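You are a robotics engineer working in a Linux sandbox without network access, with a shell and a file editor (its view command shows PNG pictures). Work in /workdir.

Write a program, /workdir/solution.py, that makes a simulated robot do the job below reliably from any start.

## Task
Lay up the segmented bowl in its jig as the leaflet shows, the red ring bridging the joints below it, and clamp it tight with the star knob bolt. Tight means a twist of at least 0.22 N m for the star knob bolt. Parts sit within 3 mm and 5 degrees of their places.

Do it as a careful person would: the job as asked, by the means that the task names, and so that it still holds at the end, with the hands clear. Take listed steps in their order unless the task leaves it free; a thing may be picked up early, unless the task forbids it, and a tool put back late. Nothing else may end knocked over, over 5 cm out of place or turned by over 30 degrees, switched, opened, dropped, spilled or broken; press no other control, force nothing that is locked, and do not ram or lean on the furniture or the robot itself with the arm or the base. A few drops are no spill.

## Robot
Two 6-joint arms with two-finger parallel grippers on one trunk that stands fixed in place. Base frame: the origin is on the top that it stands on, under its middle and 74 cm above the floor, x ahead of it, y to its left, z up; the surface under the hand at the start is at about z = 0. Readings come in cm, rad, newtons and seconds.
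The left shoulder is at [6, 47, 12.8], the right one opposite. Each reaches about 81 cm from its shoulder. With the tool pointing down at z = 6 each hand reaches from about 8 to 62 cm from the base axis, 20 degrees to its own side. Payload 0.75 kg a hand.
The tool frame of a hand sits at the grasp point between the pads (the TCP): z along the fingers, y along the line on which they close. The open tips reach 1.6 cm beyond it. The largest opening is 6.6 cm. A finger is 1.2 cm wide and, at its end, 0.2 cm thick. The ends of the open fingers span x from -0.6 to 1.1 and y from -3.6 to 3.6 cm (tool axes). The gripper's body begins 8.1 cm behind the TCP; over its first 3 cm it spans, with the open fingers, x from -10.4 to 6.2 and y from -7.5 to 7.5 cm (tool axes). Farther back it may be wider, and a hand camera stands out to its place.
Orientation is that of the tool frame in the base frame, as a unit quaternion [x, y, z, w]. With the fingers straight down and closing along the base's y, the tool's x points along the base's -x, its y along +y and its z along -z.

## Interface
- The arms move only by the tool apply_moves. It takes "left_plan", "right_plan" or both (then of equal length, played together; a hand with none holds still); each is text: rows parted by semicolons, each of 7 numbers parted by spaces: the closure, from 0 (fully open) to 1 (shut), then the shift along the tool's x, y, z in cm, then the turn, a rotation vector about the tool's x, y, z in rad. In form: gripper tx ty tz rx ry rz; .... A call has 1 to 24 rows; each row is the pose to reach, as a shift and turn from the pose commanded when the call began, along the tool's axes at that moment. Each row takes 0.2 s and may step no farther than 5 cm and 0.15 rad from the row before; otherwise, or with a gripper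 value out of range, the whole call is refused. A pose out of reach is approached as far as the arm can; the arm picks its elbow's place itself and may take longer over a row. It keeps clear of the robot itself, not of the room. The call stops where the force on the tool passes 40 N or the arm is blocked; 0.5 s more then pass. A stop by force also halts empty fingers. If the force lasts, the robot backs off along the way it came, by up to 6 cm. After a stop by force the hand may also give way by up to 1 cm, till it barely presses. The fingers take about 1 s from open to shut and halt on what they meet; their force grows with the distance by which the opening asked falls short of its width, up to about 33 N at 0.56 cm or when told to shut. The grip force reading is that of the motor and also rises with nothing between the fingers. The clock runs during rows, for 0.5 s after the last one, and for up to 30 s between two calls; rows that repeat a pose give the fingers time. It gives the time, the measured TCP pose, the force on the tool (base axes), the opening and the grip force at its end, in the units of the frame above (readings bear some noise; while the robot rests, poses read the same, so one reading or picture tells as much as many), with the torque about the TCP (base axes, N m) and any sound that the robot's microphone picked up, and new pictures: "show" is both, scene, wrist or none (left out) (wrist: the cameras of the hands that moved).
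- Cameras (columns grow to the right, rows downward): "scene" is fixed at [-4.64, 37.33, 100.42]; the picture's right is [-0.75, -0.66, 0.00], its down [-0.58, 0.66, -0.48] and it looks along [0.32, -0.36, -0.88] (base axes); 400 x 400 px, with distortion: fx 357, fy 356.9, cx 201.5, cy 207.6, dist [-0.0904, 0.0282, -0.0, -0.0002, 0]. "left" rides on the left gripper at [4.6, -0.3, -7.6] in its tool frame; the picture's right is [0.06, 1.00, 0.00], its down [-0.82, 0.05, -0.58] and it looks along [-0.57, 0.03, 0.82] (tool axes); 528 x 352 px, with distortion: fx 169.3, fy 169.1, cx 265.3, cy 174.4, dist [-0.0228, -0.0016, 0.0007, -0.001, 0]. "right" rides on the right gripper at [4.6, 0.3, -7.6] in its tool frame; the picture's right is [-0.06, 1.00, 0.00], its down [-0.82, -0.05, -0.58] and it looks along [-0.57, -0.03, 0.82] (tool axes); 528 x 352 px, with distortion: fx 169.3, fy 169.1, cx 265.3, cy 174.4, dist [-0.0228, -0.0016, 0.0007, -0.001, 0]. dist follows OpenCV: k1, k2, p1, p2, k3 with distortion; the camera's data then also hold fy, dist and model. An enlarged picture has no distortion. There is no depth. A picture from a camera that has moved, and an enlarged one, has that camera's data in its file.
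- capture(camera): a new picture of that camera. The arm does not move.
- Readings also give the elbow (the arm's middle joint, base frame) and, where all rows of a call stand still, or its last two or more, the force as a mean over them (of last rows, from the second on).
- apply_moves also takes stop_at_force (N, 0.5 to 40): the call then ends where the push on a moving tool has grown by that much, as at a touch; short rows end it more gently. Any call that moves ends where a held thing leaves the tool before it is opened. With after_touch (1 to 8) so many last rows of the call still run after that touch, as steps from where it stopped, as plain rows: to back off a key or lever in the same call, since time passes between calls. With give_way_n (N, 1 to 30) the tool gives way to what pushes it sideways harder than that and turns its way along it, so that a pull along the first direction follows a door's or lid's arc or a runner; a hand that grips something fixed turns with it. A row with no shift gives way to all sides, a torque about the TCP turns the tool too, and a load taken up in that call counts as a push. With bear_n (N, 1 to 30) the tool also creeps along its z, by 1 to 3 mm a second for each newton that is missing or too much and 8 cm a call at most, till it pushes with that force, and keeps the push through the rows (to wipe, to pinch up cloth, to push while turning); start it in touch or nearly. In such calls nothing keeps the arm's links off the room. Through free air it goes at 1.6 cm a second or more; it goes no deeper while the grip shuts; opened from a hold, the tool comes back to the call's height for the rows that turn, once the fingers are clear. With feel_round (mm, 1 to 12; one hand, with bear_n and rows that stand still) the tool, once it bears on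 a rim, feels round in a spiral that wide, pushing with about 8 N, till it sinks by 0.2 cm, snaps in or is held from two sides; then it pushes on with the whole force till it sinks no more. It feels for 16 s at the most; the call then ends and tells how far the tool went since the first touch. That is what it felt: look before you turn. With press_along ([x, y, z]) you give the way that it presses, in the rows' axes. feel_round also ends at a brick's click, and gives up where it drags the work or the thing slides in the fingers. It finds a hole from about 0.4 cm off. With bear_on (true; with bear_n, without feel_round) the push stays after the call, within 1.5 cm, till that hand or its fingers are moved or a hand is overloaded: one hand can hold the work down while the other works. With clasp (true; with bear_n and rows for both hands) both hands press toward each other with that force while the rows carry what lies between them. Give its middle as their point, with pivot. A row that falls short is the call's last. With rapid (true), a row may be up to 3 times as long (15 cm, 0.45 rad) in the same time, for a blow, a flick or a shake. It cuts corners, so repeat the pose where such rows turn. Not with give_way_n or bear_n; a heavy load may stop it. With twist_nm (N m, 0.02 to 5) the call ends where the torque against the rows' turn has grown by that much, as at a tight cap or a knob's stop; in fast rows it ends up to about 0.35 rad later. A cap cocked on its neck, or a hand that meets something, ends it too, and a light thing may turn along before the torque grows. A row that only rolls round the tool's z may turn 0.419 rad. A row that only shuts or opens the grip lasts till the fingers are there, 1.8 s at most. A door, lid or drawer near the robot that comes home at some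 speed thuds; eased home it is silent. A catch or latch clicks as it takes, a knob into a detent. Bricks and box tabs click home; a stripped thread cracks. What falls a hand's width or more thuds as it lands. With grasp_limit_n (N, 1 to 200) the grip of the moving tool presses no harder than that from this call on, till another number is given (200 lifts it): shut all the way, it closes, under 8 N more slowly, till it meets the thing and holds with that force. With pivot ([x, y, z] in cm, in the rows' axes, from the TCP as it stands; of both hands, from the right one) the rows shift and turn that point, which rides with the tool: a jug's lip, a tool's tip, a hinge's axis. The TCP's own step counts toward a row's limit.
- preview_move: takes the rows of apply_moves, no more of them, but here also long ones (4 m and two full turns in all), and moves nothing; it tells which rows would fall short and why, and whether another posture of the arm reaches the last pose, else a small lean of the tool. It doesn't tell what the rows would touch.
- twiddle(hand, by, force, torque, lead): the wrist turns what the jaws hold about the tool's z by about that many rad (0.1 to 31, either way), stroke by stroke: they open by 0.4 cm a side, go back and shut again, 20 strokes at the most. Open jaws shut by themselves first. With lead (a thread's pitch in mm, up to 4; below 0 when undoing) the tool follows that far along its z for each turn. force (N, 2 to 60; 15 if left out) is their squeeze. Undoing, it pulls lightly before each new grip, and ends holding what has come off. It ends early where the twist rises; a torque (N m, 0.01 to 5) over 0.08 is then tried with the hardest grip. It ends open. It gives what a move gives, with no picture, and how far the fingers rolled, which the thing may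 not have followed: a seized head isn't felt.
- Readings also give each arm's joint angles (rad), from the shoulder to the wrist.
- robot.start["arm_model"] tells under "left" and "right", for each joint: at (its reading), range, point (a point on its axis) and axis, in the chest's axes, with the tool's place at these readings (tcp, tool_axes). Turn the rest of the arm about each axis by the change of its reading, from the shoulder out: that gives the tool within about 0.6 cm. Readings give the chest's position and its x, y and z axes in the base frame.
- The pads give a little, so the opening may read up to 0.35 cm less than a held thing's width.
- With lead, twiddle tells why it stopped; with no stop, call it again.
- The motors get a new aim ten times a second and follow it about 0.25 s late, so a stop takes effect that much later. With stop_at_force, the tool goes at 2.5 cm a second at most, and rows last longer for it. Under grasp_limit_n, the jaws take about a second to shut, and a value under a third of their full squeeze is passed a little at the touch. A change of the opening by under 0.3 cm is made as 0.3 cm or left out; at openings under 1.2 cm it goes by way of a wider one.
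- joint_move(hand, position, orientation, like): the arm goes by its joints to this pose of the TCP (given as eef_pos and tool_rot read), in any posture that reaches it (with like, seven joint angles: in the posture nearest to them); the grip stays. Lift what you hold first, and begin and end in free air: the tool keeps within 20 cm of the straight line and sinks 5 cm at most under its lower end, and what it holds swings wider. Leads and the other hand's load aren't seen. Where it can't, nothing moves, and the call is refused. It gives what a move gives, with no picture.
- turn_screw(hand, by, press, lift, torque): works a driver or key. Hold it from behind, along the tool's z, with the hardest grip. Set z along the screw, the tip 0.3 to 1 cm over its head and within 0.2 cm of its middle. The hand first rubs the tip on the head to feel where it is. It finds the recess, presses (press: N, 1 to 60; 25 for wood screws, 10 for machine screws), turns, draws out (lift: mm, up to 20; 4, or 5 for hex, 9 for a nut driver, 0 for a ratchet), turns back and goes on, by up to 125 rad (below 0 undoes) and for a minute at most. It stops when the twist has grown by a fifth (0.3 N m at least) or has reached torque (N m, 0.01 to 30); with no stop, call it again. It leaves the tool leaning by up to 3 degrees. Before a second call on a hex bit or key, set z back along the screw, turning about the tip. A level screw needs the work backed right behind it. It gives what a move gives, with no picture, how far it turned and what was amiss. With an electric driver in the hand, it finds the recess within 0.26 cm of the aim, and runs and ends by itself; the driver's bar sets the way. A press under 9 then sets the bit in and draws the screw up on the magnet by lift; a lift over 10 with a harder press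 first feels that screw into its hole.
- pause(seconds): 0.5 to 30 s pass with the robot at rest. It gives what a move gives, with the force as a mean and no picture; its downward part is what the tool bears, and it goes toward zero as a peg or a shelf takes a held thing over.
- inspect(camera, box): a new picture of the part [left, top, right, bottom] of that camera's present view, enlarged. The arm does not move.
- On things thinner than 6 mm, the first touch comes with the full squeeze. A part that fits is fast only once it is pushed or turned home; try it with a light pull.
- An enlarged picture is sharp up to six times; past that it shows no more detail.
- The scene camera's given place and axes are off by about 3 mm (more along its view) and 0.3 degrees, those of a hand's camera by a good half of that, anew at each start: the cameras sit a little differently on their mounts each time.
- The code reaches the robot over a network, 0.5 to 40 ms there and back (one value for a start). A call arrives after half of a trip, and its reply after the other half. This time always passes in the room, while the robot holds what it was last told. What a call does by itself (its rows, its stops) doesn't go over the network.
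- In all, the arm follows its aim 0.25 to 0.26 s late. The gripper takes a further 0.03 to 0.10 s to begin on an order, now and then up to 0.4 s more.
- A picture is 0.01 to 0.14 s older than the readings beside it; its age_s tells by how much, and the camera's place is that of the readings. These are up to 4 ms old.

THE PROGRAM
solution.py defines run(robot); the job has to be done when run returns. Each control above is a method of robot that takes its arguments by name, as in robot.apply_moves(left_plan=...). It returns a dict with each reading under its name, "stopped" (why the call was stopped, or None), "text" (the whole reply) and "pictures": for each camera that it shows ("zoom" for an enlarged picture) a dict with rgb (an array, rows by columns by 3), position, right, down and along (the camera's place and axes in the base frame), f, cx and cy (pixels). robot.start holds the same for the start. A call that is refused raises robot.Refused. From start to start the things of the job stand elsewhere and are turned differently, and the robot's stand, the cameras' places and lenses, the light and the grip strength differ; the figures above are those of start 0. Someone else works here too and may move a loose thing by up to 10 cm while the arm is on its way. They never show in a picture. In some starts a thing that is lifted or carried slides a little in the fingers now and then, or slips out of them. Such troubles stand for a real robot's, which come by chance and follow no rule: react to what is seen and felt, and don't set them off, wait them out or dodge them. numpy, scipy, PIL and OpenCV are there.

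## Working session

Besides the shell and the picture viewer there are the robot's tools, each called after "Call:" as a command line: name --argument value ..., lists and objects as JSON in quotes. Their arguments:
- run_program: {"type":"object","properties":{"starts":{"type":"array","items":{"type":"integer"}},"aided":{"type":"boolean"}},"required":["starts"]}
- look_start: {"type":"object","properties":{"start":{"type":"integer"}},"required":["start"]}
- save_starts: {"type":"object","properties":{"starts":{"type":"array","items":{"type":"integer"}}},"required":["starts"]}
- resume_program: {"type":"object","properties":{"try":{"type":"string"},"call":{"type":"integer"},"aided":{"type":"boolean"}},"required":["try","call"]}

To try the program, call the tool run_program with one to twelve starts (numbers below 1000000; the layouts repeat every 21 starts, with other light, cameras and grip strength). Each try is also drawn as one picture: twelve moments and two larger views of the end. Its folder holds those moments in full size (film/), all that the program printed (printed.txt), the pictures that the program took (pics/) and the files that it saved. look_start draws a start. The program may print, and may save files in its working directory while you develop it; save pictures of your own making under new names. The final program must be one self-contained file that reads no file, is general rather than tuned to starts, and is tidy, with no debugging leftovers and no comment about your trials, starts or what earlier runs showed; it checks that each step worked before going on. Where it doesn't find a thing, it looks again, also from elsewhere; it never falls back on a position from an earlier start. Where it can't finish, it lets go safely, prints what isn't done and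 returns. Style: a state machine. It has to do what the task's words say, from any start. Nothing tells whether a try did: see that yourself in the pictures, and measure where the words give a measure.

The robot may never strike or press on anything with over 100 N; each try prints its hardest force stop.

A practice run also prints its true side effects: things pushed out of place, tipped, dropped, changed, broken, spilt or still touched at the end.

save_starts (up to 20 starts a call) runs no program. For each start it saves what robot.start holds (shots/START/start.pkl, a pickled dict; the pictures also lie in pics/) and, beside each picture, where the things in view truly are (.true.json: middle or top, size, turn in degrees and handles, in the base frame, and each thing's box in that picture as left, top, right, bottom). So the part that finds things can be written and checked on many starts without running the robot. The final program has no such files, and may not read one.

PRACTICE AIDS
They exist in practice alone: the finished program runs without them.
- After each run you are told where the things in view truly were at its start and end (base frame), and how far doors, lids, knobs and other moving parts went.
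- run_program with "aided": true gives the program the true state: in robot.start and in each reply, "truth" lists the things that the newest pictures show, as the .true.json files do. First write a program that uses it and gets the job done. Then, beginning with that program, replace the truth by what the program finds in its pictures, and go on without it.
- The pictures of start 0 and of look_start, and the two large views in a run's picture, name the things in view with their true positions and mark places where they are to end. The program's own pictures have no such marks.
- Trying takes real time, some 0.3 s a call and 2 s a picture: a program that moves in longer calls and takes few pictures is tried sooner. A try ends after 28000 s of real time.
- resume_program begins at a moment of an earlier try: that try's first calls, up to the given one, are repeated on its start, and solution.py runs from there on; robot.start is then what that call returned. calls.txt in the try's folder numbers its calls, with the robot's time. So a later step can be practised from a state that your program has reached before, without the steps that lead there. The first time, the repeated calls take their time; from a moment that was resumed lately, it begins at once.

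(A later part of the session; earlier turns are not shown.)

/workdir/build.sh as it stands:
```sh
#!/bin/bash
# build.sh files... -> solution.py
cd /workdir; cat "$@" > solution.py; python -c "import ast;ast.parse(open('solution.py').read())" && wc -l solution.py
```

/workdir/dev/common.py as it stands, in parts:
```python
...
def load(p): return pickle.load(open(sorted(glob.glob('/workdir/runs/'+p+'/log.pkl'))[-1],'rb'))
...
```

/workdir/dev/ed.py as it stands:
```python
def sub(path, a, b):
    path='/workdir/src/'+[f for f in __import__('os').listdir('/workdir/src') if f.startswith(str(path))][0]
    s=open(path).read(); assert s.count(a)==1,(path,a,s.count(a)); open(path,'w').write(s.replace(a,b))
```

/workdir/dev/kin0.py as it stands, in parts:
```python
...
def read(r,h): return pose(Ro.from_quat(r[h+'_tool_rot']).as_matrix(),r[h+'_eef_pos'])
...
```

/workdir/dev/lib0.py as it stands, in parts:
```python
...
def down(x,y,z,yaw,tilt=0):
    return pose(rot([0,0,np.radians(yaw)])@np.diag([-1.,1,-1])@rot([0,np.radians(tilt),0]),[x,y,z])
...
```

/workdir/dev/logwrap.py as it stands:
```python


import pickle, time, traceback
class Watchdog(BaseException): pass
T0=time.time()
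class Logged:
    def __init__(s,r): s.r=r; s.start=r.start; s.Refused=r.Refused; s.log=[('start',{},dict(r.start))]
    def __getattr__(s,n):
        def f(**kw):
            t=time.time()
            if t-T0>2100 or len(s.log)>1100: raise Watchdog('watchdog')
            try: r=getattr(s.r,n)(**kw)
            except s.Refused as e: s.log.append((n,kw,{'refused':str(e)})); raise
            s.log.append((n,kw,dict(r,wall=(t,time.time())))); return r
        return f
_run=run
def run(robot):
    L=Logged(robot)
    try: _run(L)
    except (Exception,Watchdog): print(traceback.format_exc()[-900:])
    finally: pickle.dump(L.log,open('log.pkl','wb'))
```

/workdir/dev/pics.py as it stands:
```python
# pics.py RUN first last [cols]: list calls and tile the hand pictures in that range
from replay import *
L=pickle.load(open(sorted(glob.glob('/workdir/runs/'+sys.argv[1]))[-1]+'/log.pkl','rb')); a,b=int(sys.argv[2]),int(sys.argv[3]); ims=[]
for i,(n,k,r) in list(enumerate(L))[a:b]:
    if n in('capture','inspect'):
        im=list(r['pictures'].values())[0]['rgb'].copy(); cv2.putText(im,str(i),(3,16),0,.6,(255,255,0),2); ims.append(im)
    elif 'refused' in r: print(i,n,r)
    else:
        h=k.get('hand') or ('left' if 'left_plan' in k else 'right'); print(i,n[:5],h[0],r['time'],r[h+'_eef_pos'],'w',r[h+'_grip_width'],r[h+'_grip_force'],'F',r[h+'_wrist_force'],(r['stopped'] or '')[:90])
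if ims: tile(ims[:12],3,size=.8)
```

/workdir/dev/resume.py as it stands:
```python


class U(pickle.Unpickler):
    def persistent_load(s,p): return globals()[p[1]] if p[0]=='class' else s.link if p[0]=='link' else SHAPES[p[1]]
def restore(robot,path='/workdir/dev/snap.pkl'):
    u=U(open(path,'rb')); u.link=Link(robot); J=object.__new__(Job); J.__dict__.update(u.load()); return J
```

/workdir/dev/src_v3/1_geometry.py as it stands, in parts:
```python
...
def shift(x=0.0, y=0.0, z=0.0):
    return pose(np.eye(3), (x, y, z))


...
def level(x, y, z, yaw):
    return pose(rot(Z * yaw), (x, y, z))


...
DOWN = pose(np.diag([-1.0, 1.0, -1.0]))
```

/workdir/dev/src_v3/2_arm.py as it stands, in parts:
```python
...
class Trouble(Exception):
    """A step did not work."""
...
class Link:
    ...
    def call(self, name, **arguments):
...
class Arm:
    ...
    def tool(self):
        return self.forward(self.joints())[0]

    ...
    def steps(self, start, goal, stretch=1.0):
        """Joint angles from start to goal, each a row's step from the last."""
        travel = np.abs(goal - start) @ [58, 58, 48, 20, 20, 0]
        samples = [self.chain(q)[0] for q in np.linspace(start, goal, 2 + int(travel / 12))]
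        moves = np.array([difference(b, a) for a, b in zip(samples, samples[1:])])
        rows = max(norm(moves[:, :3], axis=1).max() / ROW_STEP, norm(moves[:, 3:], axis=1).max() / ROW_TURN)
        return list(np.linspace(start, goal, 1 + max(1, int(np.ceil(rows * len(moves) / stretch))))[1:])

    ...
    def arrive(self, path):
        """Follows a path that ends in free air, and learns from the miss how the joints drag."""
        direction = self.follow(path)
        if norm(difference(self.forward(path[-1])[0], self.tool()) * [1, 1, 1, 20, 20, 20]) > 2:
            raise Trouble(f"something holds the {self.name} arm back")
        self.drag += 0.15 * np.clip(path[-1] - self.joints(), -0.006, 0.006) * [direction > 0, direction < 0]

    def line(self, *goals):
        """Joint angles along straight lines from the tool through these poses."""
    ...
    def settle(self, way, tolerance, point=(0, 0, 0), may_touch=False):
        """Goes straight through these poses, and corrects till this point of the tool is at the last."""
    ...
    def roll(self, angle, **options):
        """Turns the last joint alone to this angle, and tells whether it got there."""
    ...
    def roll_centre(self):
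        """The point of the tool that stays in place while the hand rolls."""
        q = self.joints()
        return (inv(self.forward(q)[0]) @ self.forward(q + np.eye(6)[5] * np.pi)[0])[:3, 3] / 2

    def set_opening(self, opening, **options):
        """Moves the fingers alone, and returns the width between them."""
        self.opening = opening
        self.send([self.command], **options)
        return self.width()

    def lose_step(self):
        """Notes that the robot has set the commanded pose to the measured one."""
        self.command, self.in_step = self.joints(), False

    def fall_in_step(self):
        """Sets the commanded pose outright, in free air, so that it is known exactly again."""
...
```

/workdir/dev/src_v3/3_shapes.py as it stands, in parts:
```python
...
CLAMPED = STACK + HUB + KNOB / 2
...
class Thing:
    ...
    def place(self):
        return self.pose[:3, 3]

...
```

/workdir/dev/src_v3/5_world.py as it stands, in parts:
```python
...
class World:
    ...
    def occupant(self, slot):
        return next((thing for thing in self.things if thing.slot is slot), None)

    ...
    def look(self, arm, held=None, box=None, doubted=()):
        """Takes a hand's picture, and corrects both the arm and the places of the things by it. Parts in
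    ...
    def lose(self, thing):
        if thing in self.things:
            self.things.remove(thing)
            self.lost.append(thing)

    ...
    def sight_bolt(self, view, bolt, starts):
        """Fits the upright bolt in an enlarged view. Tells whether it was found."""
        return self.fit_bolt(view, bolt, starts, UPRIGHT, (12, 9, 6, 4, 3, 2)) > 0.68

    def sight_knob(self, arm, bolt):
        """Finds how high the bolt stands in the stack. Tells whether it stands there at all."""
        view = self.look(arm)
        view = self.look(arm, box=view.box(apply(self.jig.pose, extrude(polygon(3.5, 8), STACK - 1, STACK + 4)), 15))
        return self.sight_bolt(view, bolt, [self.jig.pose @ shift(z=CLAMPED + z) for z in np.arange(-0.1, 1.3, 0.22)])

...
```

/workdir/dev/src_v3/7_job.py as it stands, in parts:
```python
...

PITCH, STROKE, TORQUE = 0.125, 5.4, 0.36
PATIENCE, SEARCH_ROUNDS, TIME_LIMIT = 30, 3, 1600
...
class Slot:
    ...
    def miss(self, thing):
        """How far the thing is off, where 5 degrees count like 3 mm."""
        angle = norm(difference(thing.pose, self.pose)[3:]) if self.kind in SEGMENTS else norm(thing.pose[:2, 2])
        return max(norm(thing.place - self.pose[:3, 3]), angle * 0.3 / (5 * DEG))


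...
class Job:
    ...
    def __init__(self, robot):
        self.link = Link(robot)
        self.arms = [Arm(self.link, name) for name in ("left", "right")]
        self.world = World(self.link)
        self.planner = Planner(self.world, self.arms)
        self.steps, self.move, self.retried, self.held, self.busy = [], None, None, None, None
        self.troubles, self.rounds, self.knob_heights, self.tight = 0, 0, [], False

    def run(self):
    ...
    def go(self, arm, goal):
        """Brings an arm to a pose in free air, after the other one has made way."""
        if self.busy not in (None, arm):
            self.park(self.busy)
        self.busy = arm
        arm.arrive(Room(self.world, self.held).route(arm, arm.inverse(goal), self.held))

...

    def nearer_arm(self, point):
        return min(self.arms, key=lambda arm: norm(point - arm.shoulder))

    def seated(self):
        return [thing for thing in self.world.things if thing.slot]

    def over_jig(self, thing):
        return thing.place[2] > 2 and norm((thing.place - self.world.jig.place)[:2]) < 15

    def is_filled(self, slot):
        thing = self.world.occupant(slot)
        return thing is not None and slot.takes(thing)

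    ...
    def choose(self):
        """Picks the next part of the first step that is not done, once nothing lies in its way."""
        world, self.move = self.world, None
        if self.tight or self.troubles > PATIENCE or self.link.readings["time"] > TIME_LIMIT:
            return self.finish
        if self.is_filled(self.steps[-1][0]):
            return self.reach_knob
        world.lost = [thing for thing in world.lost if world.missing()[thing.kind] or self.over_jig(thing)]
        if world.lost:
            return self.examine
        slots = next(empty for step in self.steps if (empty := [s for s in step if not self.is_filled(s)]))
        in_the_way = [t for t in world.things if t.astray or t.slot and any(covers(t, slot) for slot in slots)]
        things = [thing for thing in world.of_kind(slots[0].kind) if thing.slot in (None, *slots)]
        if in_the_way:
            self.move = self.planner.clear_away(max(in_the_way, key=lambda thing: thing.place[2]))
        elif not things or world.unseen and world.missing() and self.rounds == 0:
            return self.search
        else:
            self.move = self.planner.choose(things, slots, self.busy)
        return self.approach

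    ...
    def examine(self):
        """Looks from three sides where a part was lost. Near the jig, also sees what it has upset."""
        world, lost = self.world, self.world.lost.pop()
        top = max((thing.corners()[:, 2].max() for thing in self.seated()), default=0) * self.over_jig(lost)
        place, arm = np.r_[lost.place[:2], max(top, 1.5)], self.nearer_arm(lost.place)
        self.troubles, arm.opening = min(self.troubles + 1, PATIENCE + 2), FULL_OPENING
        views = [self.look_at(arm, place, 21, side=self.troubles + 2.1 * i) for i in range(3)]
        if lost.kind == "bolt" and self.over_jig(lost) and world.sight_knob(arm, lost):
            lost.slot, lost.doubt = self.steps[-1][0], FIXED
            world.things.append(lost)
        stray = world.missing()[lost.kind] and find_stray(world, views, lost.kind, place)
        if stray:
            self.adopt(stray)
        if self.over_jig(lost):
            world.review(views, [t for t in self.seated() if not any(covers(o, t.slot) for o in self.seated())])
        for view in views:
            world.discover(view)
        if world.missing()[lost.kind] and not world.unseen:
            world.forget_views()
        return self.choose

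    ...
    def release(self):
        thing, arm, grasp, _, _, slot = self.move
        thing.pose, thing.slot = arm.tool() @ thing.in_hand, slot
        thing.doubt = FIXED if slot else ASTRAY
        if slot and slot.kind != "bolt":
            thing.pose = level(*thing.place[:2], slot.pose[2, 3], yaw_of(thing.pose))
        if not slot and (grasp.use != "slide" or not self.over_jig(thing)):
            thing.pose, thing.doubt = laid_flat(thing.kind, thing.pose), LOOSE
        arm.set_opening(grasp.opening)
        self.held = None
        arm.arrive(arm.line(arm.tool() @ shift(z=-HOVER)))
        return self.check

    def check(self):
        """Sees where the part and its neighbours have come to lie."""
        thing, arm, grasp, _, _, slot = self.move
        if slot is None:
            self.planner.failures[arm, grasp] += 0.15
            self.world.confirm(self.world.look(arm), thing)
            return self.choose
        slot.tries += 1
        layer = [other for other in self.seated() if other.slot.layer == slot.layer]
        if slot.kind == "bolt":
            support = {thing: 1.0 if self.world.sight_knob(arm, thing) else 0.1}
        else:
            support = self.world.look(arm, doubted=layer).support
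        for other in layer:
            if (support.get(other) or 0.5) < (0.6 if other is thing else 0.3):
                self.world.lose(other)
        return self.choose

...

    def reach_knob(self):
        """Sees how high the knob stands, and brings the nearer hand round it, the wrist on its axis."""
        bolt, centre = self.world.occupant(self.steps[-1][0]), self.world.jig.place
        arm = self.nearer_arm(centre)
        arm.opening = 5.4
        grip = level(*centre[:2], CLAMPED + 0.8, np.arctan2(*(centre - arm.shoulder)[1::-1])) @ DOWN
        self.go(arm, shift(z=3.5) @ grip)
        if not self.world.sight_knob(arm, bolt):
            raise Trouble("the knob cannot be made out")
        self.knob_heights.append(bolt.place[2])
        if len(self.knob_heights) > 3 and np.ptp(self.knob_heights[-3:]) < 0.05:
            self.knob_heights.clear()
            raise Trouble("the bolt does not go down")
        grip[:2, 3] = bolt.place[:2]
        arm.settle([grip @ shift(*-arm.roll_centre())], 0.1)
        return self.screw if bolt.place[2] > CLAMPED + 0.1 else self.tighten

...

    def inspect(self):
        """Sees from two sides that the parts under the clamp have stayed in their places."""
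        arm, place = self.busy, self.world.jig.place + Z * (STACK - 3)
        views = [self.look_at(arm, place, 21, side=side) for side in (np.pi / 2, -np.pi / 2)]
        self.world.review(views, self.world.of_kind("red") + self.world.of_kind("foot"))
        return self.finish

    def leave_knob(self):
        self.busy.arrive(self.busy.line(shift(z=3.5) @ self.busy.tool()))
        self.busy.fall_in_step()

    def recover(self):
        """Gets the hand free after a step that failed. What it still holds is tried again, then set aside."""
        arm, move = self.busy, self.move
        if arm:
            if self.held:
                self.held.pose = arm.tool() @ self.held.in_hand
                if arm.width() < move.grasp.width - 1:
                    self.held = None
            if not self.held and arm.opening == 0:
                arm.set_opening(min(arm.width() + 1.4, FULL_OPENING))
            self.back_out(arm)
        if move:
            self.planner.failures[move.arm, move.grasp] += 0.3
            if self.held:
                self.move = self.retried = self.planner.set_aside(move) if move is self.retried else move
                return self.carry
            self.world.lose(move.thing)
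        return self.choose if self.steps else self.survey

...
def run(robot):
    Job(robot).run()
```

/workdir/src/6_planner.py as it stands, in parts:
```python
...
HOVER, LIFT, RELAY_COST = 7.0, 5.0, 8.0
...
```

```bash
cd /workdir/dev; cat a.out; cat ed.py; python - <<'E'
from ed import sub
sub(7,"self.troubles, self.rounds, self.knob_heights, self.tight = 0, 0, [], False","self.troubles, self.rounds, self.knob_height, self.tight = 0, 0, np.inf, False")
sub(7,'''    def nearer_arm(self, point):''','''    def round_knob(self, arm, turned=0.0):
        """The tool's pose round the knob of the clamped bolt, with the wrist on its axis."""
        centre = self.world.jig.place
        return level(*centre[:2], CLAMPED + 0.8, np.arctan2(*(centre - arm.shoulder)[1::-1]) + turned) @ DOWN

    def seek_knob(self, arm, bolt):
        """Looks from one side after another whether the bolt stands in the stack, and how high."""
        arm.opening = KNOB_OPENING
        for turned in (0, 0.8, -0.8):
            self.go(arm, self.round_knob(arm, turned) @ shift(9, 0, -2))
            if self.world.sight_knob(arm, bolt):
                return True
        return False

    def nearer_arm(self, point):''')
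sub(7,"PITCH, STROKE, TORQUE = 0.125, 5.4, 0.36","PITCH, STROKE, TORQUE, KNOB_OPENING = 0.125, 5.4, 0.36, 5.4")
sub(7,'''        if self.is_filled(self.steps[-1][0]):
            return self.reach_knob''','''        if self.is_filled(self.steps[-1][0]):
            return self.gauge''')
sub(7,"self.over_jig(lost) and world.sight_knob(arm, lost):","self.over_jig(lost) and self.seek_knob(arm, lost):")
sub(7,'''        slot.tries += 1
        layer = [other for other in self.seated() if other.slot.layer == slot.layer]
        if slot.kind == "bolt":
            support = {thing: 1.0 if self.world.sight_knob(arm, thing) else 0.1}
        else:
            support = self.world.look(arm, doubted=layer).support
''','''        slot.tries += 1
        layer = [other for other in self.seated() if other.slot.layer == slot.layer]
        support = self.world.look(arm, doubted=layer).support
''')
sub(7,'''        arm.arrive(arm.line(arm.tool() @ shift(z=-HOVER)))
        return self.check
''','''        arm.arrive(arm.line(arm.tool() @ shift(z=-HOVER)))
        return self.choose if slot and slot.kind == "bolt" else self.check
''')
s=open('../src/7_job.py').read()
a=s.index("    def reach_knob(self):"); b=s.index("    def inspect(self):")
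s=s[:a]+'''    def gauge(self):
        """Sees how high the knob stands, and so whether the bolt is still to be run down."""
        bolt, arm = self.world.occupant(self.steps[-1][0]), self.nearer_arm(self.world.jig.place)
        if not self.seek_knob(arm, bolt):
            self.world.lose(bolt)
            raise Trouble("the bolt is not to be seen in the stack")
        runs = CLAMPED + 0.1 < bolt.place[2] < self.knob_height - 0.05
        self.knob_height = bolt.place[2]
        return self.screw if runs else self.tighten

    @contextlib.contextmanager
    def hand_round_knob(self):
        """Brings the open hand down round the knob, and raises it again afterwards."""
        arm, grip = self.busy, self.round_knob(self.busy)
        self.go(arm, shift(z=3.5) @ grip)
        self.world.look(arm)
        arm.settle([grip @ shift(*-arm.roll_centre())], 0.1)
        yield arm
        arm.arrive(arm.line(shift(z=3.5) @ arm.tool()))
        arm.fall_in_step()

    def screw(self):
        """Runs the bolt down in long strokes and a light grip, till it resists."""
        with self.hand_round_knob() as arm:
            for _ in range(2 + int((self.knob_height - CLAMPED) / PITCH * 2 * np.pi / STROKE)):
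                if not arm.roll(-STROKE / 2) or abs(arm.set_opening(0, grasp_limit_n=8) - 3.75) > 0.6:
                    raise Trouble("the fingers do not get hold of the knob")
                runs = arm.roll(STROKE / 2, twist_nm=0.1)
                arm.set_opening(KNOB_OPENING)
                if not runs:
                    break
        return self.gauge

    def tighten(self):
        """Twists the knob till the torque is reached."""
        with self.hand_round_knob() as arm:
            reply = self.link.call("twiddle", hand=arm.name, by=6, force=15, torque=TORQUE, lead=10 * PITCH)
            arm.lose_step()
            self.tight = "torque asked" in (reply["stopped"] or "") and self.knob_height < CLAMPED + 0.35
        if not self.tight:
            self.knob_height = np.inf
            raise Trouble(f"the bolt does not clamp yet ({reply['stopped']})")
        return self.inspect

'''+s[b:]
a=s.index("    def leave_knob(self):"); b=s.index("    def recover(self):")
s=s[:a]+s[b:]
open('../src/7_job.py','w').write(s)
sub(5,"(12, 9, 6, 4, 3, 2)) > 0.68","(12, 9, 6, 4, 3, 2)) > 0.6")
E
export OMP_NUM_THREADS=1 OPENBLAS_NUM_THREADS=1; python snap.py '035*' 380; cat > x8.py <<'E'
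def _run(robot):
    J=restore(robot); J.knob_height=np.inf; W=J.world; f=W.fit_bolt
    def fb(*a):
        s=f(*a); print('support',round(s,2),(a[1].place-W.jig.place).round(2)); return s
    W.fit_bolt=fb; J.survey=J.choose; J.run()
    for t in J.seated(): print(t.kind,round(t.slot.miss(t),2),end='; ')
E
cd ..; ./build.sh src/*.py dev/logwrap.py dev/resume.py dev/x8.py
```

```text
grip: the grip on the red part is 5.6 cm wide
grip: the grip on the red part is 5.6 cm wide
grip: the grip on the red part is 5.6 cm wide
grip: the grip on the red part is 5.6 cm wide
405 support 0.79 [ 52.4  -40.4    1.85] jig [32.25 -8.18  0.  ]
415 support 0.94 [32.14 -8.09 21.76] jig [32.25 -8.18  0.  ]
426 support 0.96 [32.24 -8.19 12.22] jig [32.25 -8.18  0.  ]
430 support 0.81 [32.24 -8.19 12.24] jig [32.25 -8.18  0.  ]
452 support 0.77 [32.24 -8.19 11.86] jig [32.25 -8.18  0.  ]
475 support 0.87 [32.25 -8.18 11.47] jig [32.25 -8.18  0.  ]
The bolt is tight.
def sub(path, a, b):
    path='/workdir/src/'+[f for f in __import__('os').listdir('/workdir/src') if f.startswith(str(path))][0]
    s=open(path).read(); assert s.count(a)==1,(path,a,s.count(a)); open(path,'w').write(s.replace(a,b))
snap after release at call 380
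END done
2118 solution.py
```

Call:
resume_program --try "035_start59" --call 380

```text
start 59: the program ran to its end; ended at 738 s after 57 calls; force stops 0; side effects: none; picture: runs/036_start59/film.png
truly, at the start (base frame, cm): dark segment middle [34.0, 28.3, 1.0], turned 72.0 degrees; pale segment middle [55.8, -33.1, 1.0], turned -139.0 degrees; dark segment middle [52.6, 44.0, 1.0], turned -50.0 degrees; pale segment middle [54.6, 32.5, 1.0], turned 104.0 degrees; dark segment middle [41.7, -18.1, 1.0], turned 153.0 degrees; pale segment middle [42.5, 26.1, 1.0], turned -19.0 degrees; dark segment middle [37.9, -29.4, 1.0], turned 151.0 degrees; pale segment middle [32.9, -13.1, 1.0], turned -89.0 degrees; red segment middle [43.4, 16.5, 1.0], turned 33.0 degrees; red segment middle [10.4, 12.6, 1.0], turned -30.0 degrees; red segment middle [5.2, 21.0, 1.0], turned 58.0 degrees; red segment middle [10.9, -8.2, 1.0], turned -120.0 degrees; red segment middle [42.4, 38.3, 1.0], turned 113.0 degrees; red segment middle [20.7, -17.5, 1.0], turned 69.0 degrees; red segment middle [43.5, -9.4, 1.0], turned 65.0 degrees; red segment middle [46.9, 5.2, 1.0], turned -12.0 degrees
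truly, at the end (base frame, cm): dark segment middle [31.5, 10.0, 2.6], turned 90.0 degrees; pale segment middle [36.5, -1.9, 2.6], turned -45.0 degrees; dark segment middle [38.5, 2.9, 2.6], turned 0.0 degrees; pale segment middle [26.6, 7.9, 2.6], turned 135.0 degrees; dark segment middle [31.6, -4.0, 2.6], turned -90.0 degrees; pale segment middle [36.5, 7.9, 2.6], turned 45.0 degrees; dark segment middle [24.5, 2.9, 2.6], turned -180.0 degrees; pale segment middle [26.6, -1.9, 2.6], turned -135.0 degrees; red segment middle [33.8, 8.6, 4.6], turned 67.0 degrees; red segment middle [37.0, 0.8, 4.6], turned -22.0 degrees; red segment middle [29.1, 8.5, 4.6], turned 112.0 degrees; red segment middle [29.2, -2.5, 4.6], turned -113.0 degrees; red segment middle [26.0, 5.2, 4.6], turned 157.0 degrees; red segment middle [26.0, 0.8, 4.6], turned -157.0 degrees; red segment middle [33.8, -2.4, 4.6], turned -67.0 degrees; red segment middle [37.0, 5.4, 4.6], turned 23.0 degrees
support 0.78 [ 0.07 -0.07 12.18]
support 0.79 [ 0.05 -0.05 11.44]
The bolt is tight.
red 0.19; spacer 0.08; bolt 0.07; red 0.02; red 0.09; pale 0.04; dark 0.12; dark 0.19; red 0.1; red 0.11; red 0.09; pale 0.09; red 0.05; dark 0.1; pale 0.06; pale 0.09; red 0.14; dark 0.11; foot 0.14;
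```

```bash
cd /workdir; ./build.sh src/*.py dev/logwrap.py
```

```text
2106 solution.py
```

Call:
run_program --starts '[55]'

```text
start 55: the program ran to its end; ended at 924 s after 524 calls; force stops 0; side effects: none; picture: runs/037_start55/film.png
truly, at the start (base frame, cm): dark segment middle [14.7, 23.5, 1.0], turned -72.0 degrees; pale segment middle [25.4, -20.0, 1.0], turned -85.0 degrees; dark segment middle [37.8, 24.8, 1.0], turned 156.0 degrees; pale segment middle [14.1, 7.0, 1.0], turned 76.0 degrees; dark segment middle [8.5, -26.7, 1.0], turned -162.0 degrees; pale segment middle [14.8, -2.4, 1.0], turned -169.0 degrees; dark segment middle [37.5, -10.1, 1.0], turned -72.0 degrees; pale segment middle [50.1, -27.4, 1.0], turned -39.0 degrees; red segment middle [38.5, -25.7, 1.0], turned 83.0 degrees; red segment middle [45.5, 45.9, 1.0], turned 88.0 degrees; red segment middle [28.1, 26.6, 1.0], turned 102.0 degrees; red segment middle [29.4, -44.8, 1.0], turned -39.0 degrees; red segment middle [36.9, 34.2, 1.0], turned 53.0 degrees; red segment middle [23.7, -12.8, 1.0], turned -147.0 degrees; red segment middle [47.5, 0.8, 1.0], turned -175.0 degrees; red segment middle [46.4, -8.6, 1.0], turned 74.0 degrees
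truly, at the end (base frame, cm): dark segment middle [31.4, 10.0, 2.6], turned 90.0 degrees; pale segment middle [26.6, 8.0, 2.6], turned 135.0 degrees; dark segment middle [38.5, 3.1, 2.6], turned 0.0 degrees; pale segment middle [36.4, 7.9, 2.6], turned 45.0 degrees; dark segment middle [24.6, 3.0, 2.6], turned 180.0 degrees; pale segment middle [26.6, -1.9, 2.6], turned -135.0 degrees; dark segment middle [31.5, -4.0, 2.6], turned -90.0 degrees; pale segment middle [36.4, -1.9, 2.6], turned -45.0 degrees; red segment middle [29.3, -2.5, 4.6], turned -113.0 degrees; red segment middle [36.9, 5.3, 4.6], turned 22.0 degrees; red segment middle [29.2, 8.5, 4.6], turned 112.0 degrees; red segment middle [26.0, 5.2, 4.6], turned 158.0 degrees; red segment middle [33.7, 8.4, 4.6], turned 68.0 degrees; red segment middle [26.1, 0.7, 4.6], turned -157.0 degrees; red segment middle [37.0, 0.7, 4.6], turned -22.0 degrees; red segment middle [33.8, -2.4, 4.6], turned -67.0 degrees
grip: the left arm stopped (stopped in row 5 (left hand): the held thing left the tool; the commanded pose is now the measured one)
tighten: the bolt does not clamp yet (the grip shut on nothing)
The bolt is tight.
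```

```bash
cd /workdir/dev; export OMP_NUM_THREADS=1 OPENBLAS_NUM_THREADS=1; cat > t82.py <<'E'
# lists stops and the end game of a run, from its log alone
from replay import *
L=pickle.load(open(sorted(glob.glob('/workdir/runs/'+sys.argv[1]))[-1]+'/log.pkl','rb'))
for i,(n,k,r) in enumerate(L):
    if r.get('stopped') or 'refused' in r or any('out of reach' in x for x in r): print(i,n,r.get('time'),r.get('stopped') or r.get('refused'))
print([i for i,(n,k,r) in enumerate(L) if n=='inspect' and i>40])
E
python t82.py '037*'; (nohup python r1.py '037*' 0 9 > r1_037.out 2>&1 &)
```

```text
319 apply_moves 513.2 stopped in row 5 (left hand): the held thing left the tool; the commanded pose is now the measured one
465 apply_moves 785.5 stopped in row 12 (left hand): the torque grew by the amount asked; the commanded pose is now the measured one
481 apply_moves 815.7 stopped in row 5 (left hand): the torque grew by the amount asked; the commanded pose is now the measured one
497 apply_moves 845.5 stopped in row 4 (left hand): the torque grew by the amount asked; the commanded pose is now the measured one
508 twiddle 883.0 the grip shut on nothing
517 twiddle 908.6 the twist at the wrist rose to the torque asked for
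[430, 443, 471, 487, 503, 513]
```

View /workdir/runs/037_start55/film.png

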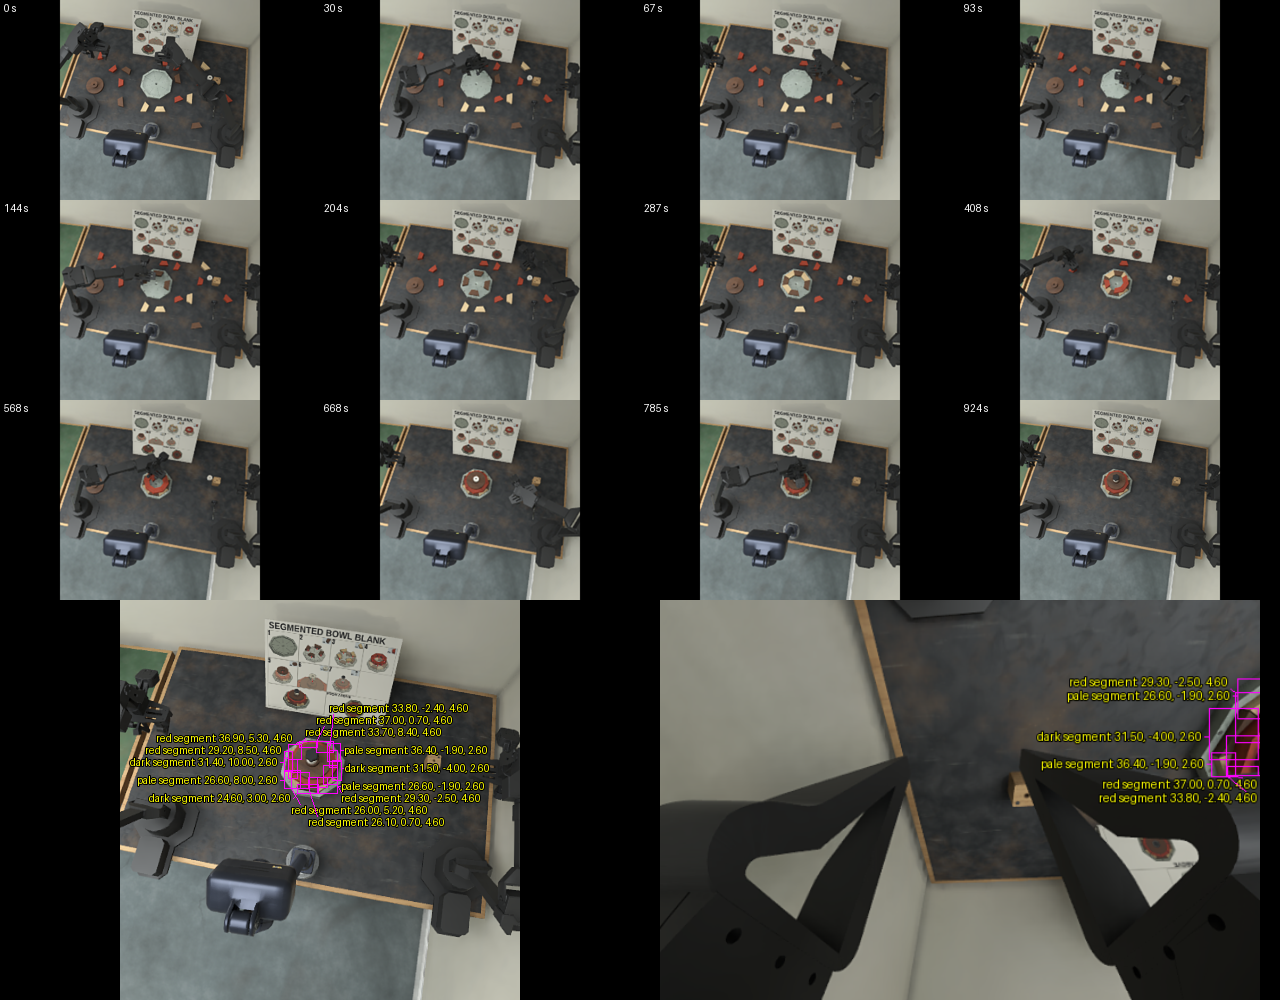

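```bash
cd /workdir/dev; python pics.py '037*' 308 335 | cut -c1-150; cp ../v/a.png ../v/b.png; python pics.py '037*' 441 525 | cut -c1-150; python - <<'E'
import pickle
L=pickle.load(open('/workdir/runs/037_start55/log.pkl','rb'))
for i in (508,517): print(L[i][2]['text'][-200:])
for i in range(446,520):
    if L[i][0] in('apply_moves','twiddle'): print(i,L[i][2]['left_wrist_torque'],L[i][2]['left_joint angles'][-1],end=' | ')
E
```

```text
308 apply l 494.3 [47.44, 0.14, 2.87] w 3.17 5.8 F [-1.2, 0.5, 0.6] 
309 apply l 497.4 [47.25, 3.44, 2.98] w 3.17 5.3 F [1.2, -1.8, -1.1] 
310 apply l 498.5 [47.23, 3.44, 2.98] w 6.57 0.0 F [4.3, -4.4, -1.1] 
311 apply l 500.3 [45.39, 4.07, 9.75] w 6.57 0.0 F [1.1, -1.2, -2.2] 
313 apply l 506.3 [44.82, 4.31, 9.15] w 4.79 0.0 F [-2.0, 2.9, -0.4] 
314 apply l 507.4 [44.79, 4.28, 9.13] w 4.79 0.1 F [-3.2, 4.0, -1.1] 
316 apply l 509.4 [45.58, 4.12, 4.5] w 4.79 0.1 F [0.0, 0.6, -0.4] 
317 apply l 510.7 [46.14, 3.95, 2.14] w 4.79 0.0 F [-2.7, 3.6, 0.6] 
318 apply l 511.8 [46.28, 3.87, 2.19] w 3.07 33.0 F [-2.6, 2.3, 0.2] 
319 apply l 513.2 [46.23, 3.85, 7.15] w 0.0 24.3 F [1.8, -1.2, -1.8] stopped in row 5 (left hand): the held thing left the tool; the commanded pose is
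320 apply l 514.2 [46.19, 3.91, 7.04] w 1.39 0.0 F [-2.1, 3.4, -0.5] 
321 apply l 515.7 [45.79, 3.95, 11.32] w 1.39 0.0 F [0.5, -1.2, -2.2] 
322 joint l 516.4 [45.69, 3.96, 11.28] w 1.39 0.0 F [1.5, -2.0, 0.3] 
323 apply l 519.5 [42.3, 6.67, 13.67] w 6.6 0.0 F [2.9, -3.7, 0.3] 
325 apply l 523.0 [40.36, 3.8, 13.22] w 6.6 0.0 F [-1.9, 3.4, 0.0] 
327 apply l 525.3 [45.61, 6.58, 14.2] w 6.6 0.0 F [-4.4, 3.5, -1.1] 
329 apply l 535.0 [45.54, 4.51, 9.35] w 4.59 0.0 F [0.3, -1.1, 0.9] 
330 apply l 536.3 [45.47, 4.39, 9.03] w 4.59 0.1 F [1.1, 0.0, 1.5] 
332 apply l 538.2 [46.24, 3.97, 4.77] w 4.59 0.0 F [0.0, -1.5, 0.7] 
333 apply l 539.7 [46.79, 3.76, 2.29] w 4.59 0.1 F [-3.3, 4.6, 0.2] 
334 apply l 540.8 [46.88, 3.62, 2.32] w 3.07 33.4 F [0.7, -0.6, 1.8] 
441 apply l 725.8 [27.08, 10.43, 14.28] w 5.41 0.1 F [-1.8, 2.8, -0.5] 
444 apply l 729.5 [31.57, 2.71, 15.63] w 5.41 0.0 F [-2.5, 5.6, -1.0] 
446 apply l 731.5 [31.48, 2.72, 12.08] w 5.41 0.1 F [0.7, -1.0, 0.8] 
447 apply l 733.4 [31.38, 2.63, 11.92] w 5.41 0.1 F [1.5, -0.9, 0.5] 
448 apply l 735.5 [31.51, 2.72, 11.83] w 3.33 8.1 F [0.3, 1.4, 0.7] 
449 apply l 740.4 [31.55, 2.69, 11.7] w 3.27 5.7 F [0.8, -1.6, -0.4] 
450 apply l 741.5 [31.5, 2.68, 11.67] w 5.35 0.0 F [0.8, -2.3, 0.4] 
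451 apply l 744.9 [31.34, 2.77, 11.68] w 5.35 0.1 F [-0.1, 1.7, 0.1] 
452 apply l 747.2 [31.49, 2.78, 11.7] w 3.46 7.5 F [-0.2, 1.6, 0.9] 
453 apply l 751.7 [31.53, 2.73, 11.6] w 3.27 5.5 F [-0.7, 0.0, 0.1] 
454 apply l 752.6 [31.46, 2.76, 11.62] w 5.38 0.0 F [-2.1, 2.9, -1.2] 
455 apply l 755.9 [31.36, 2.66, 11.59] w 5.38 0.1 F [-1.6, 1.9, -0.2] 
456 apply l 758.0 [31.5, 2.73, 11.59] w 3.43 5.9 F [-0.3, 1.2, 0.2] 
457 apply l 762.1 [31.52, 2.7, 11.49] w 3.27 6.9 F [2.3, -3.3, -0.6] 
458 apply l 763.3 [31.46, 2.69, 11.48] w 5.35 0.0 F [-0.5, 0.2, 0.1] 
459 apply l 766.6 [31.38, 2.77, 11.52] w 5.35 0.1 F [-0.9, 0.4, 0.3] 
460 apply l 768.5 [31.47, 2.74, 11.49] w 3.46 6.7 F [-0.2, -0.5, 0.7] 
461 apply l 773.0 [31.6, 2.67, 11.42] w 3.27 5.7 F [4.0, -5.7, 0.7] 
462 apply l 774.5 [31.59, 2.69, 11.42] w 5.38 0.1 F [-1.1, 2.4, 0.1] 
463 apply l 777.9 [31.43, 2.75, 11.4] w 5.38 0.0 F [1.4, -1.3, 0.3] 
464 apply l 780.0 [31.49, 2.74, 11.35] w 3.46 6.2 F [2.2, -2.6, 0.4] 
465 apply l 785.5 [31.43, 2.68, 11.38] w 3.27 8.0 F [0.2, -0.5, 1.4] stopped in row 12 (left hand): the torque grew by the amount asked; the commanded
466 apply l 786.6 [31.45, 2.63, 11.38] w 5.38 0.1 F [1.1, -2.1, 0.6] 
467 apply l 788.1 [31.56, 2.6, 15.83] w 5.38 0.1 F [0.0, -0.1, -1.8] 
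468 joint l 788.9 [31.56, 2.6, 15.86] w 5.38 0.1 F [1.5, -2.0, -0.1] 
469 apply l 792.4 [27.23, 10.4, 14.18] w 5.38 0.1 F [2.8, -3.3, 0.2] 
472 apply l 795.4 [31.65, 2.68, 15.66] w 5.38 0.1 F [-2.6, 3.9, -1.1] 
474 apply l 797.3 [31.5, 2.69, 12.19] w 5.38 0.2 F [0.7, 0.1, 0.5] 
475 apply l 799.2 [31.42, 2.72, 11.82] w 5.38 0.1 F [-0.1, -0.5, 0.6] 
476 apply l 801.4 [31.47, 2.81, 11.66] w 3.43 9.0 F [1.6, -0.9, 0.7] 
477 apply l 807.2 [31.43, 2.76, 11.52] w 3.4 8.2 F [-0.2, 1.5, -0.5] 
478 apply l 808.1 [31.24, 2.63, 11.52] w 5.38 0.1 F [-0.4, 0.8, -0.7] 
479 apply l 811.4 [31.24, 2.74, 11.4] w 5.38 0.1 F [-0.6, 0.4, 0.1] 
480 apply l 813.3 [31.51, 2.85, 11.41] w 3.53 7.8 F [-0.1, 0.5, 0.2] 
481 apply l 815.7 [31.89, 2.8, 11.4] w 3.33 7.6 F [-0.9, 0.9, 4.8] stopped in row 5 (left hand): the torque grew by the amount asked; the commanded po
482 apply l 816.6 [31.87, 2.83, 11.41] w 5.41 0.1 F [-1.3, 2.6, -0.8] 
483 apply l 818.1 [31.92, 2.71, 16.0] w 5.41 0.0 F [-1.1, 0.9, -1.3] 
484 joint l 818.9 [31.86, 2.79, 16.02] w 5.41 0.1 F [-0.8, -0.5, 0.5] 
485 apply l 821.8 [27.12, 10.39, 14.12] w 5.41 0.0 F [1.8, -3.1, -0.5] 
488 apply l 825.7 [31.61, 2.72, 15.67] w 5.41 0.1 F [-3.1, 4.6, -1.9] 
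490 apply l 827.7 [31.54, 2.75, 12.13] w 5.41 0.1 F [0.2, -1.3, 2.1] 
491 apply l 829.6 [31.41, 2.64, 11.78] w 5.41 0.0 F [0.7, -1.9, 1.4] 
492 apply l 831.3 [31.54, 2.7, 11.72] w 3.99 7.8 F [-0.1, 0.7, 0.8] 
493 apply l 837.0 [31.69, 2.62, 11.69] w 3.53 6.7 F [2.8, -3.9, -1.0] 
494 apply l 838.4 [31.54, 2.64, 11.67] w 5.45 0.0 F [1.2, -1.2, 0.5] 
495 apply l 841.7 [31.4, 2.63, 11.6] w 5.45 0.0 F [1.3, -1.9, 0.7] 
496 apply l 843.6 [31.5, 2.78, 11.55] w 3.6 7.3 F [0.1, 0.6, 0.1] 
497 apply l 845.5 [31.57, 2.77, 11.52] w 3.5 8.9 F [0.8, -1.1, 1.5] stopped in row 4 (left hand): the torque grew by the amount asked; the commanded p
498 apply l 846.4 [31.61, 2.72, 11.52] w 5.41 0.0 F [0.1, -1.4, 0.0] 
499 apply l 847.9 [31.67, 2.67, 16.14] w 5.41 0.1 F [-0.2, 0.8, -0.9] 
500 joint l 848.7 [31.65, 2.71, 16.16] w 5.41 0.2 F [-1.0, 0.8, 0.9] 
501 apply l 852.0 [27.14, 10.44, 14.07] w 5.41 0.0 F [1.5, -3.6, 0.1] 
504 apply l 855.7 [31.63, 2.72, 15.67] w 5.41 0.0 F [-2.9, 3.2, -1.2] 
506 apply l 857.7 [31.53, 2.65, 12.12] w 5.41 0.0 F [-0.7, -0.4, 1.1] 
507 apply l 859.0 [31.47, 2.74, 12.11] w 5.41 0.1 F [2.3, -3.8, -0.7] 
508 twidd l 883.0 [33.47, 2.85, 11.47] w 2.34 33.0 F [-0.1, 0.1, 0.3] the grip shut on nothing
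509 apply l 884.5 [33.52, 2.77, 15.94] w 5.45 0.0 F [-0.8, -0.4, -1.8] 
510 joint l 885.2 [33.52, 2.74, 15.81] w 5.45 0.0 F [2.0, -2.2, 0.7] 
511 apply l 889.6 [27.2, 10.41, 14.08] w 5.45 0.0 F [1.5, -3.5, 0.4] 
514 apply l 892.3 [31.65, 2.74, 15.62] w 5.45 0.1 F [-1.9, 5.5, -1.1] 
516 apply l 894.3 [31.42, 2.78, 12.1] w 5.45 0.0 F [0.1, 1.4, 1.5] 
517 twidd l 908.6 [31.49, 2.9, 11.51] w 6.01 0.1 F [-0.8, 2.0, -0.3] the twist at the wrist rose to the torque asked for
518 apply l 910.1 [31.52, 2.81, 15.86] w 5.41 0.0 F [-0.4, -0.5, -1.8] 
519 joint l 910.9 [31.49, 2.86, 16.08] w 5.41 0.1 F [-0.9, 2.2, -1.9] 
520 apply l 914.0 [33.96, 7.7, 18.62] w 5.41 0.0 F [3.1, -2.6, 1.1] 
522 apply l 919.3 [28.83, 2.53, 19.98] w 5.41 0.0 F [-1.5, 4.6, -2.6] 
524 apply l 924.4 [26.2, 46.57, 23.93] w 5.41 0.1 F [1.8, -0.9, 1.7] 
ght_elbow: [-4.62, -47.81, 41.5]
chest position: [-0.01, -0.02, 12.8]
chest axes: [[1.0, 0.0, 0.0], [0.0, 1.0, 0.0], [0.0, 0.0, 1.0]]
fingers rolled: 2.059
strokes: 2
stopped: the grip shut on nothing
41.5]
chest position: [-0.01, -0.02, 12.8]
chest axes: [[1.0, 0.0, 0.0], [0.0, 1.0, 0.0], [0.0, 0.0, 1.0]]
fingers rolled: 0.367
strokes: 2
stopped: the twist at the wrist rose to the torque asked for
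446 [0.1, 0.02, 0.0] 0.044 | 447 [0.05, 0.07, 0.03] 2.697 | 448 [-0.14, 0.1, -0.02] 2.698 | 449 [0.04, -0.07, 0.04] -2.693 | 450 [0.03, -0.05, 0.05] -2.7 | 451 [0.06, 0.04, 0.02] 2.695 | 452 [-0.04, -0.05, -0.02] 2.697 | 453 [0.03, -0.11, -0.01] -2.69 | 454 [-0.06, -0.08, 0.01] -2.695 | 455 [-0.08, -0.05, 0.01] 2.693 | 456 [-0.06, -0.08, -0.04] 2.7 | 457 [0.13, -0.12, 0.07] -2.693 | 458 [-0.06, -0.01, 0.03] -2.697 | 459 [0.02, 0.05, -0.02] 2.693 | 460 [-0.12, 0.05, -0.02] 2.7 | 461 [0.11, -0.04, 0.05] -2.69 | 462 [-0.09, -0.03, 0.02] -2.69 | 463 [0.1, 0.04, 0.04] 2.695 | 464 [0.05, 0.06, 0.0] 2.7 | 465 [0.0, 0.0, -0.09] -1.578 | 466 [0.09, 0.05, -0.01] -1.573 | 467 [-0.09, -0.05, 0.02] -1.567 | 469 [0.08, 0.04, 0.0] 0.04 | 472 [-0.12, -0.09, -0.02] 0.042 | 474 [0.06, 0.02, 0.0] 0.047 | 475 [0.0, -0.03, 0.0] 2.69 | 476 [0.01, 0.07, -0.04] 2.698 | 477 [-0.16, 0.0, 0.08] -2.69 | 478 [-0.11, -0.01, 0.0] -2.697 | 479 [0.01, 0.01, 0.02] 2.695 | 480 [-0.01, -0.13, -0.01] 2.698 | 481 [-0.03, -0.01, -0.07] 1.222 | 482 [-0.1, -0.02, -0.03] 1.229 | 483 [-0.08, -0.05, 0.01] 1.23 | 485 [0.1, 0.01, 0.0] 0.044 | 488 [-0.09, -0.04, 0.01] 0.038 | 490 [0.11, -0.01, 0.0] 0.044 | 491 [0.1, -0.01, 0.0] 2.69 | 492 [-0.01, -0.11, -0.02] 2.7 | 493 [-0.12, -0.09, 0.05] -2.693 | 494 [-0.05, -0.05, 0.02] -2.697 | 495 [0.02, 0.08, 0.01] 2.697 | 496 [-0.1, 0.07, -0.04] 2.698 | 497 [0.07, 0.06, -0.08] 1.511 | 498 [-0.13, -0.04, 0.02] 1.525 | 499 [-0.07, 0.02, -0.03] 1.525 | 501 [0.09, -0.02, 0.04] 0.045 | 504 [-0.09, -0.01, -0.03] 0.04 | 506 [0.05, 0.0, 0.01] 0.044 | 507 [-0.09, -0.04, -0.03] 0.038 | 508 [-0.05, 0.01, 0.19] -2.035 | 509 [-0.07, -0.09, 0.02] -2.042 | 511 [0.11, 0.05, 0.0] 0.038 | 514 [-0.08, -0.02, -0.05] 0.042 | 516 [0.04, 0.09, 0.02] 0.047 | 517 [-0.07, 0.03, -0.03] -0.469 | 518 [-0.11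, -0.03, -0.02] -0.469 | 
```

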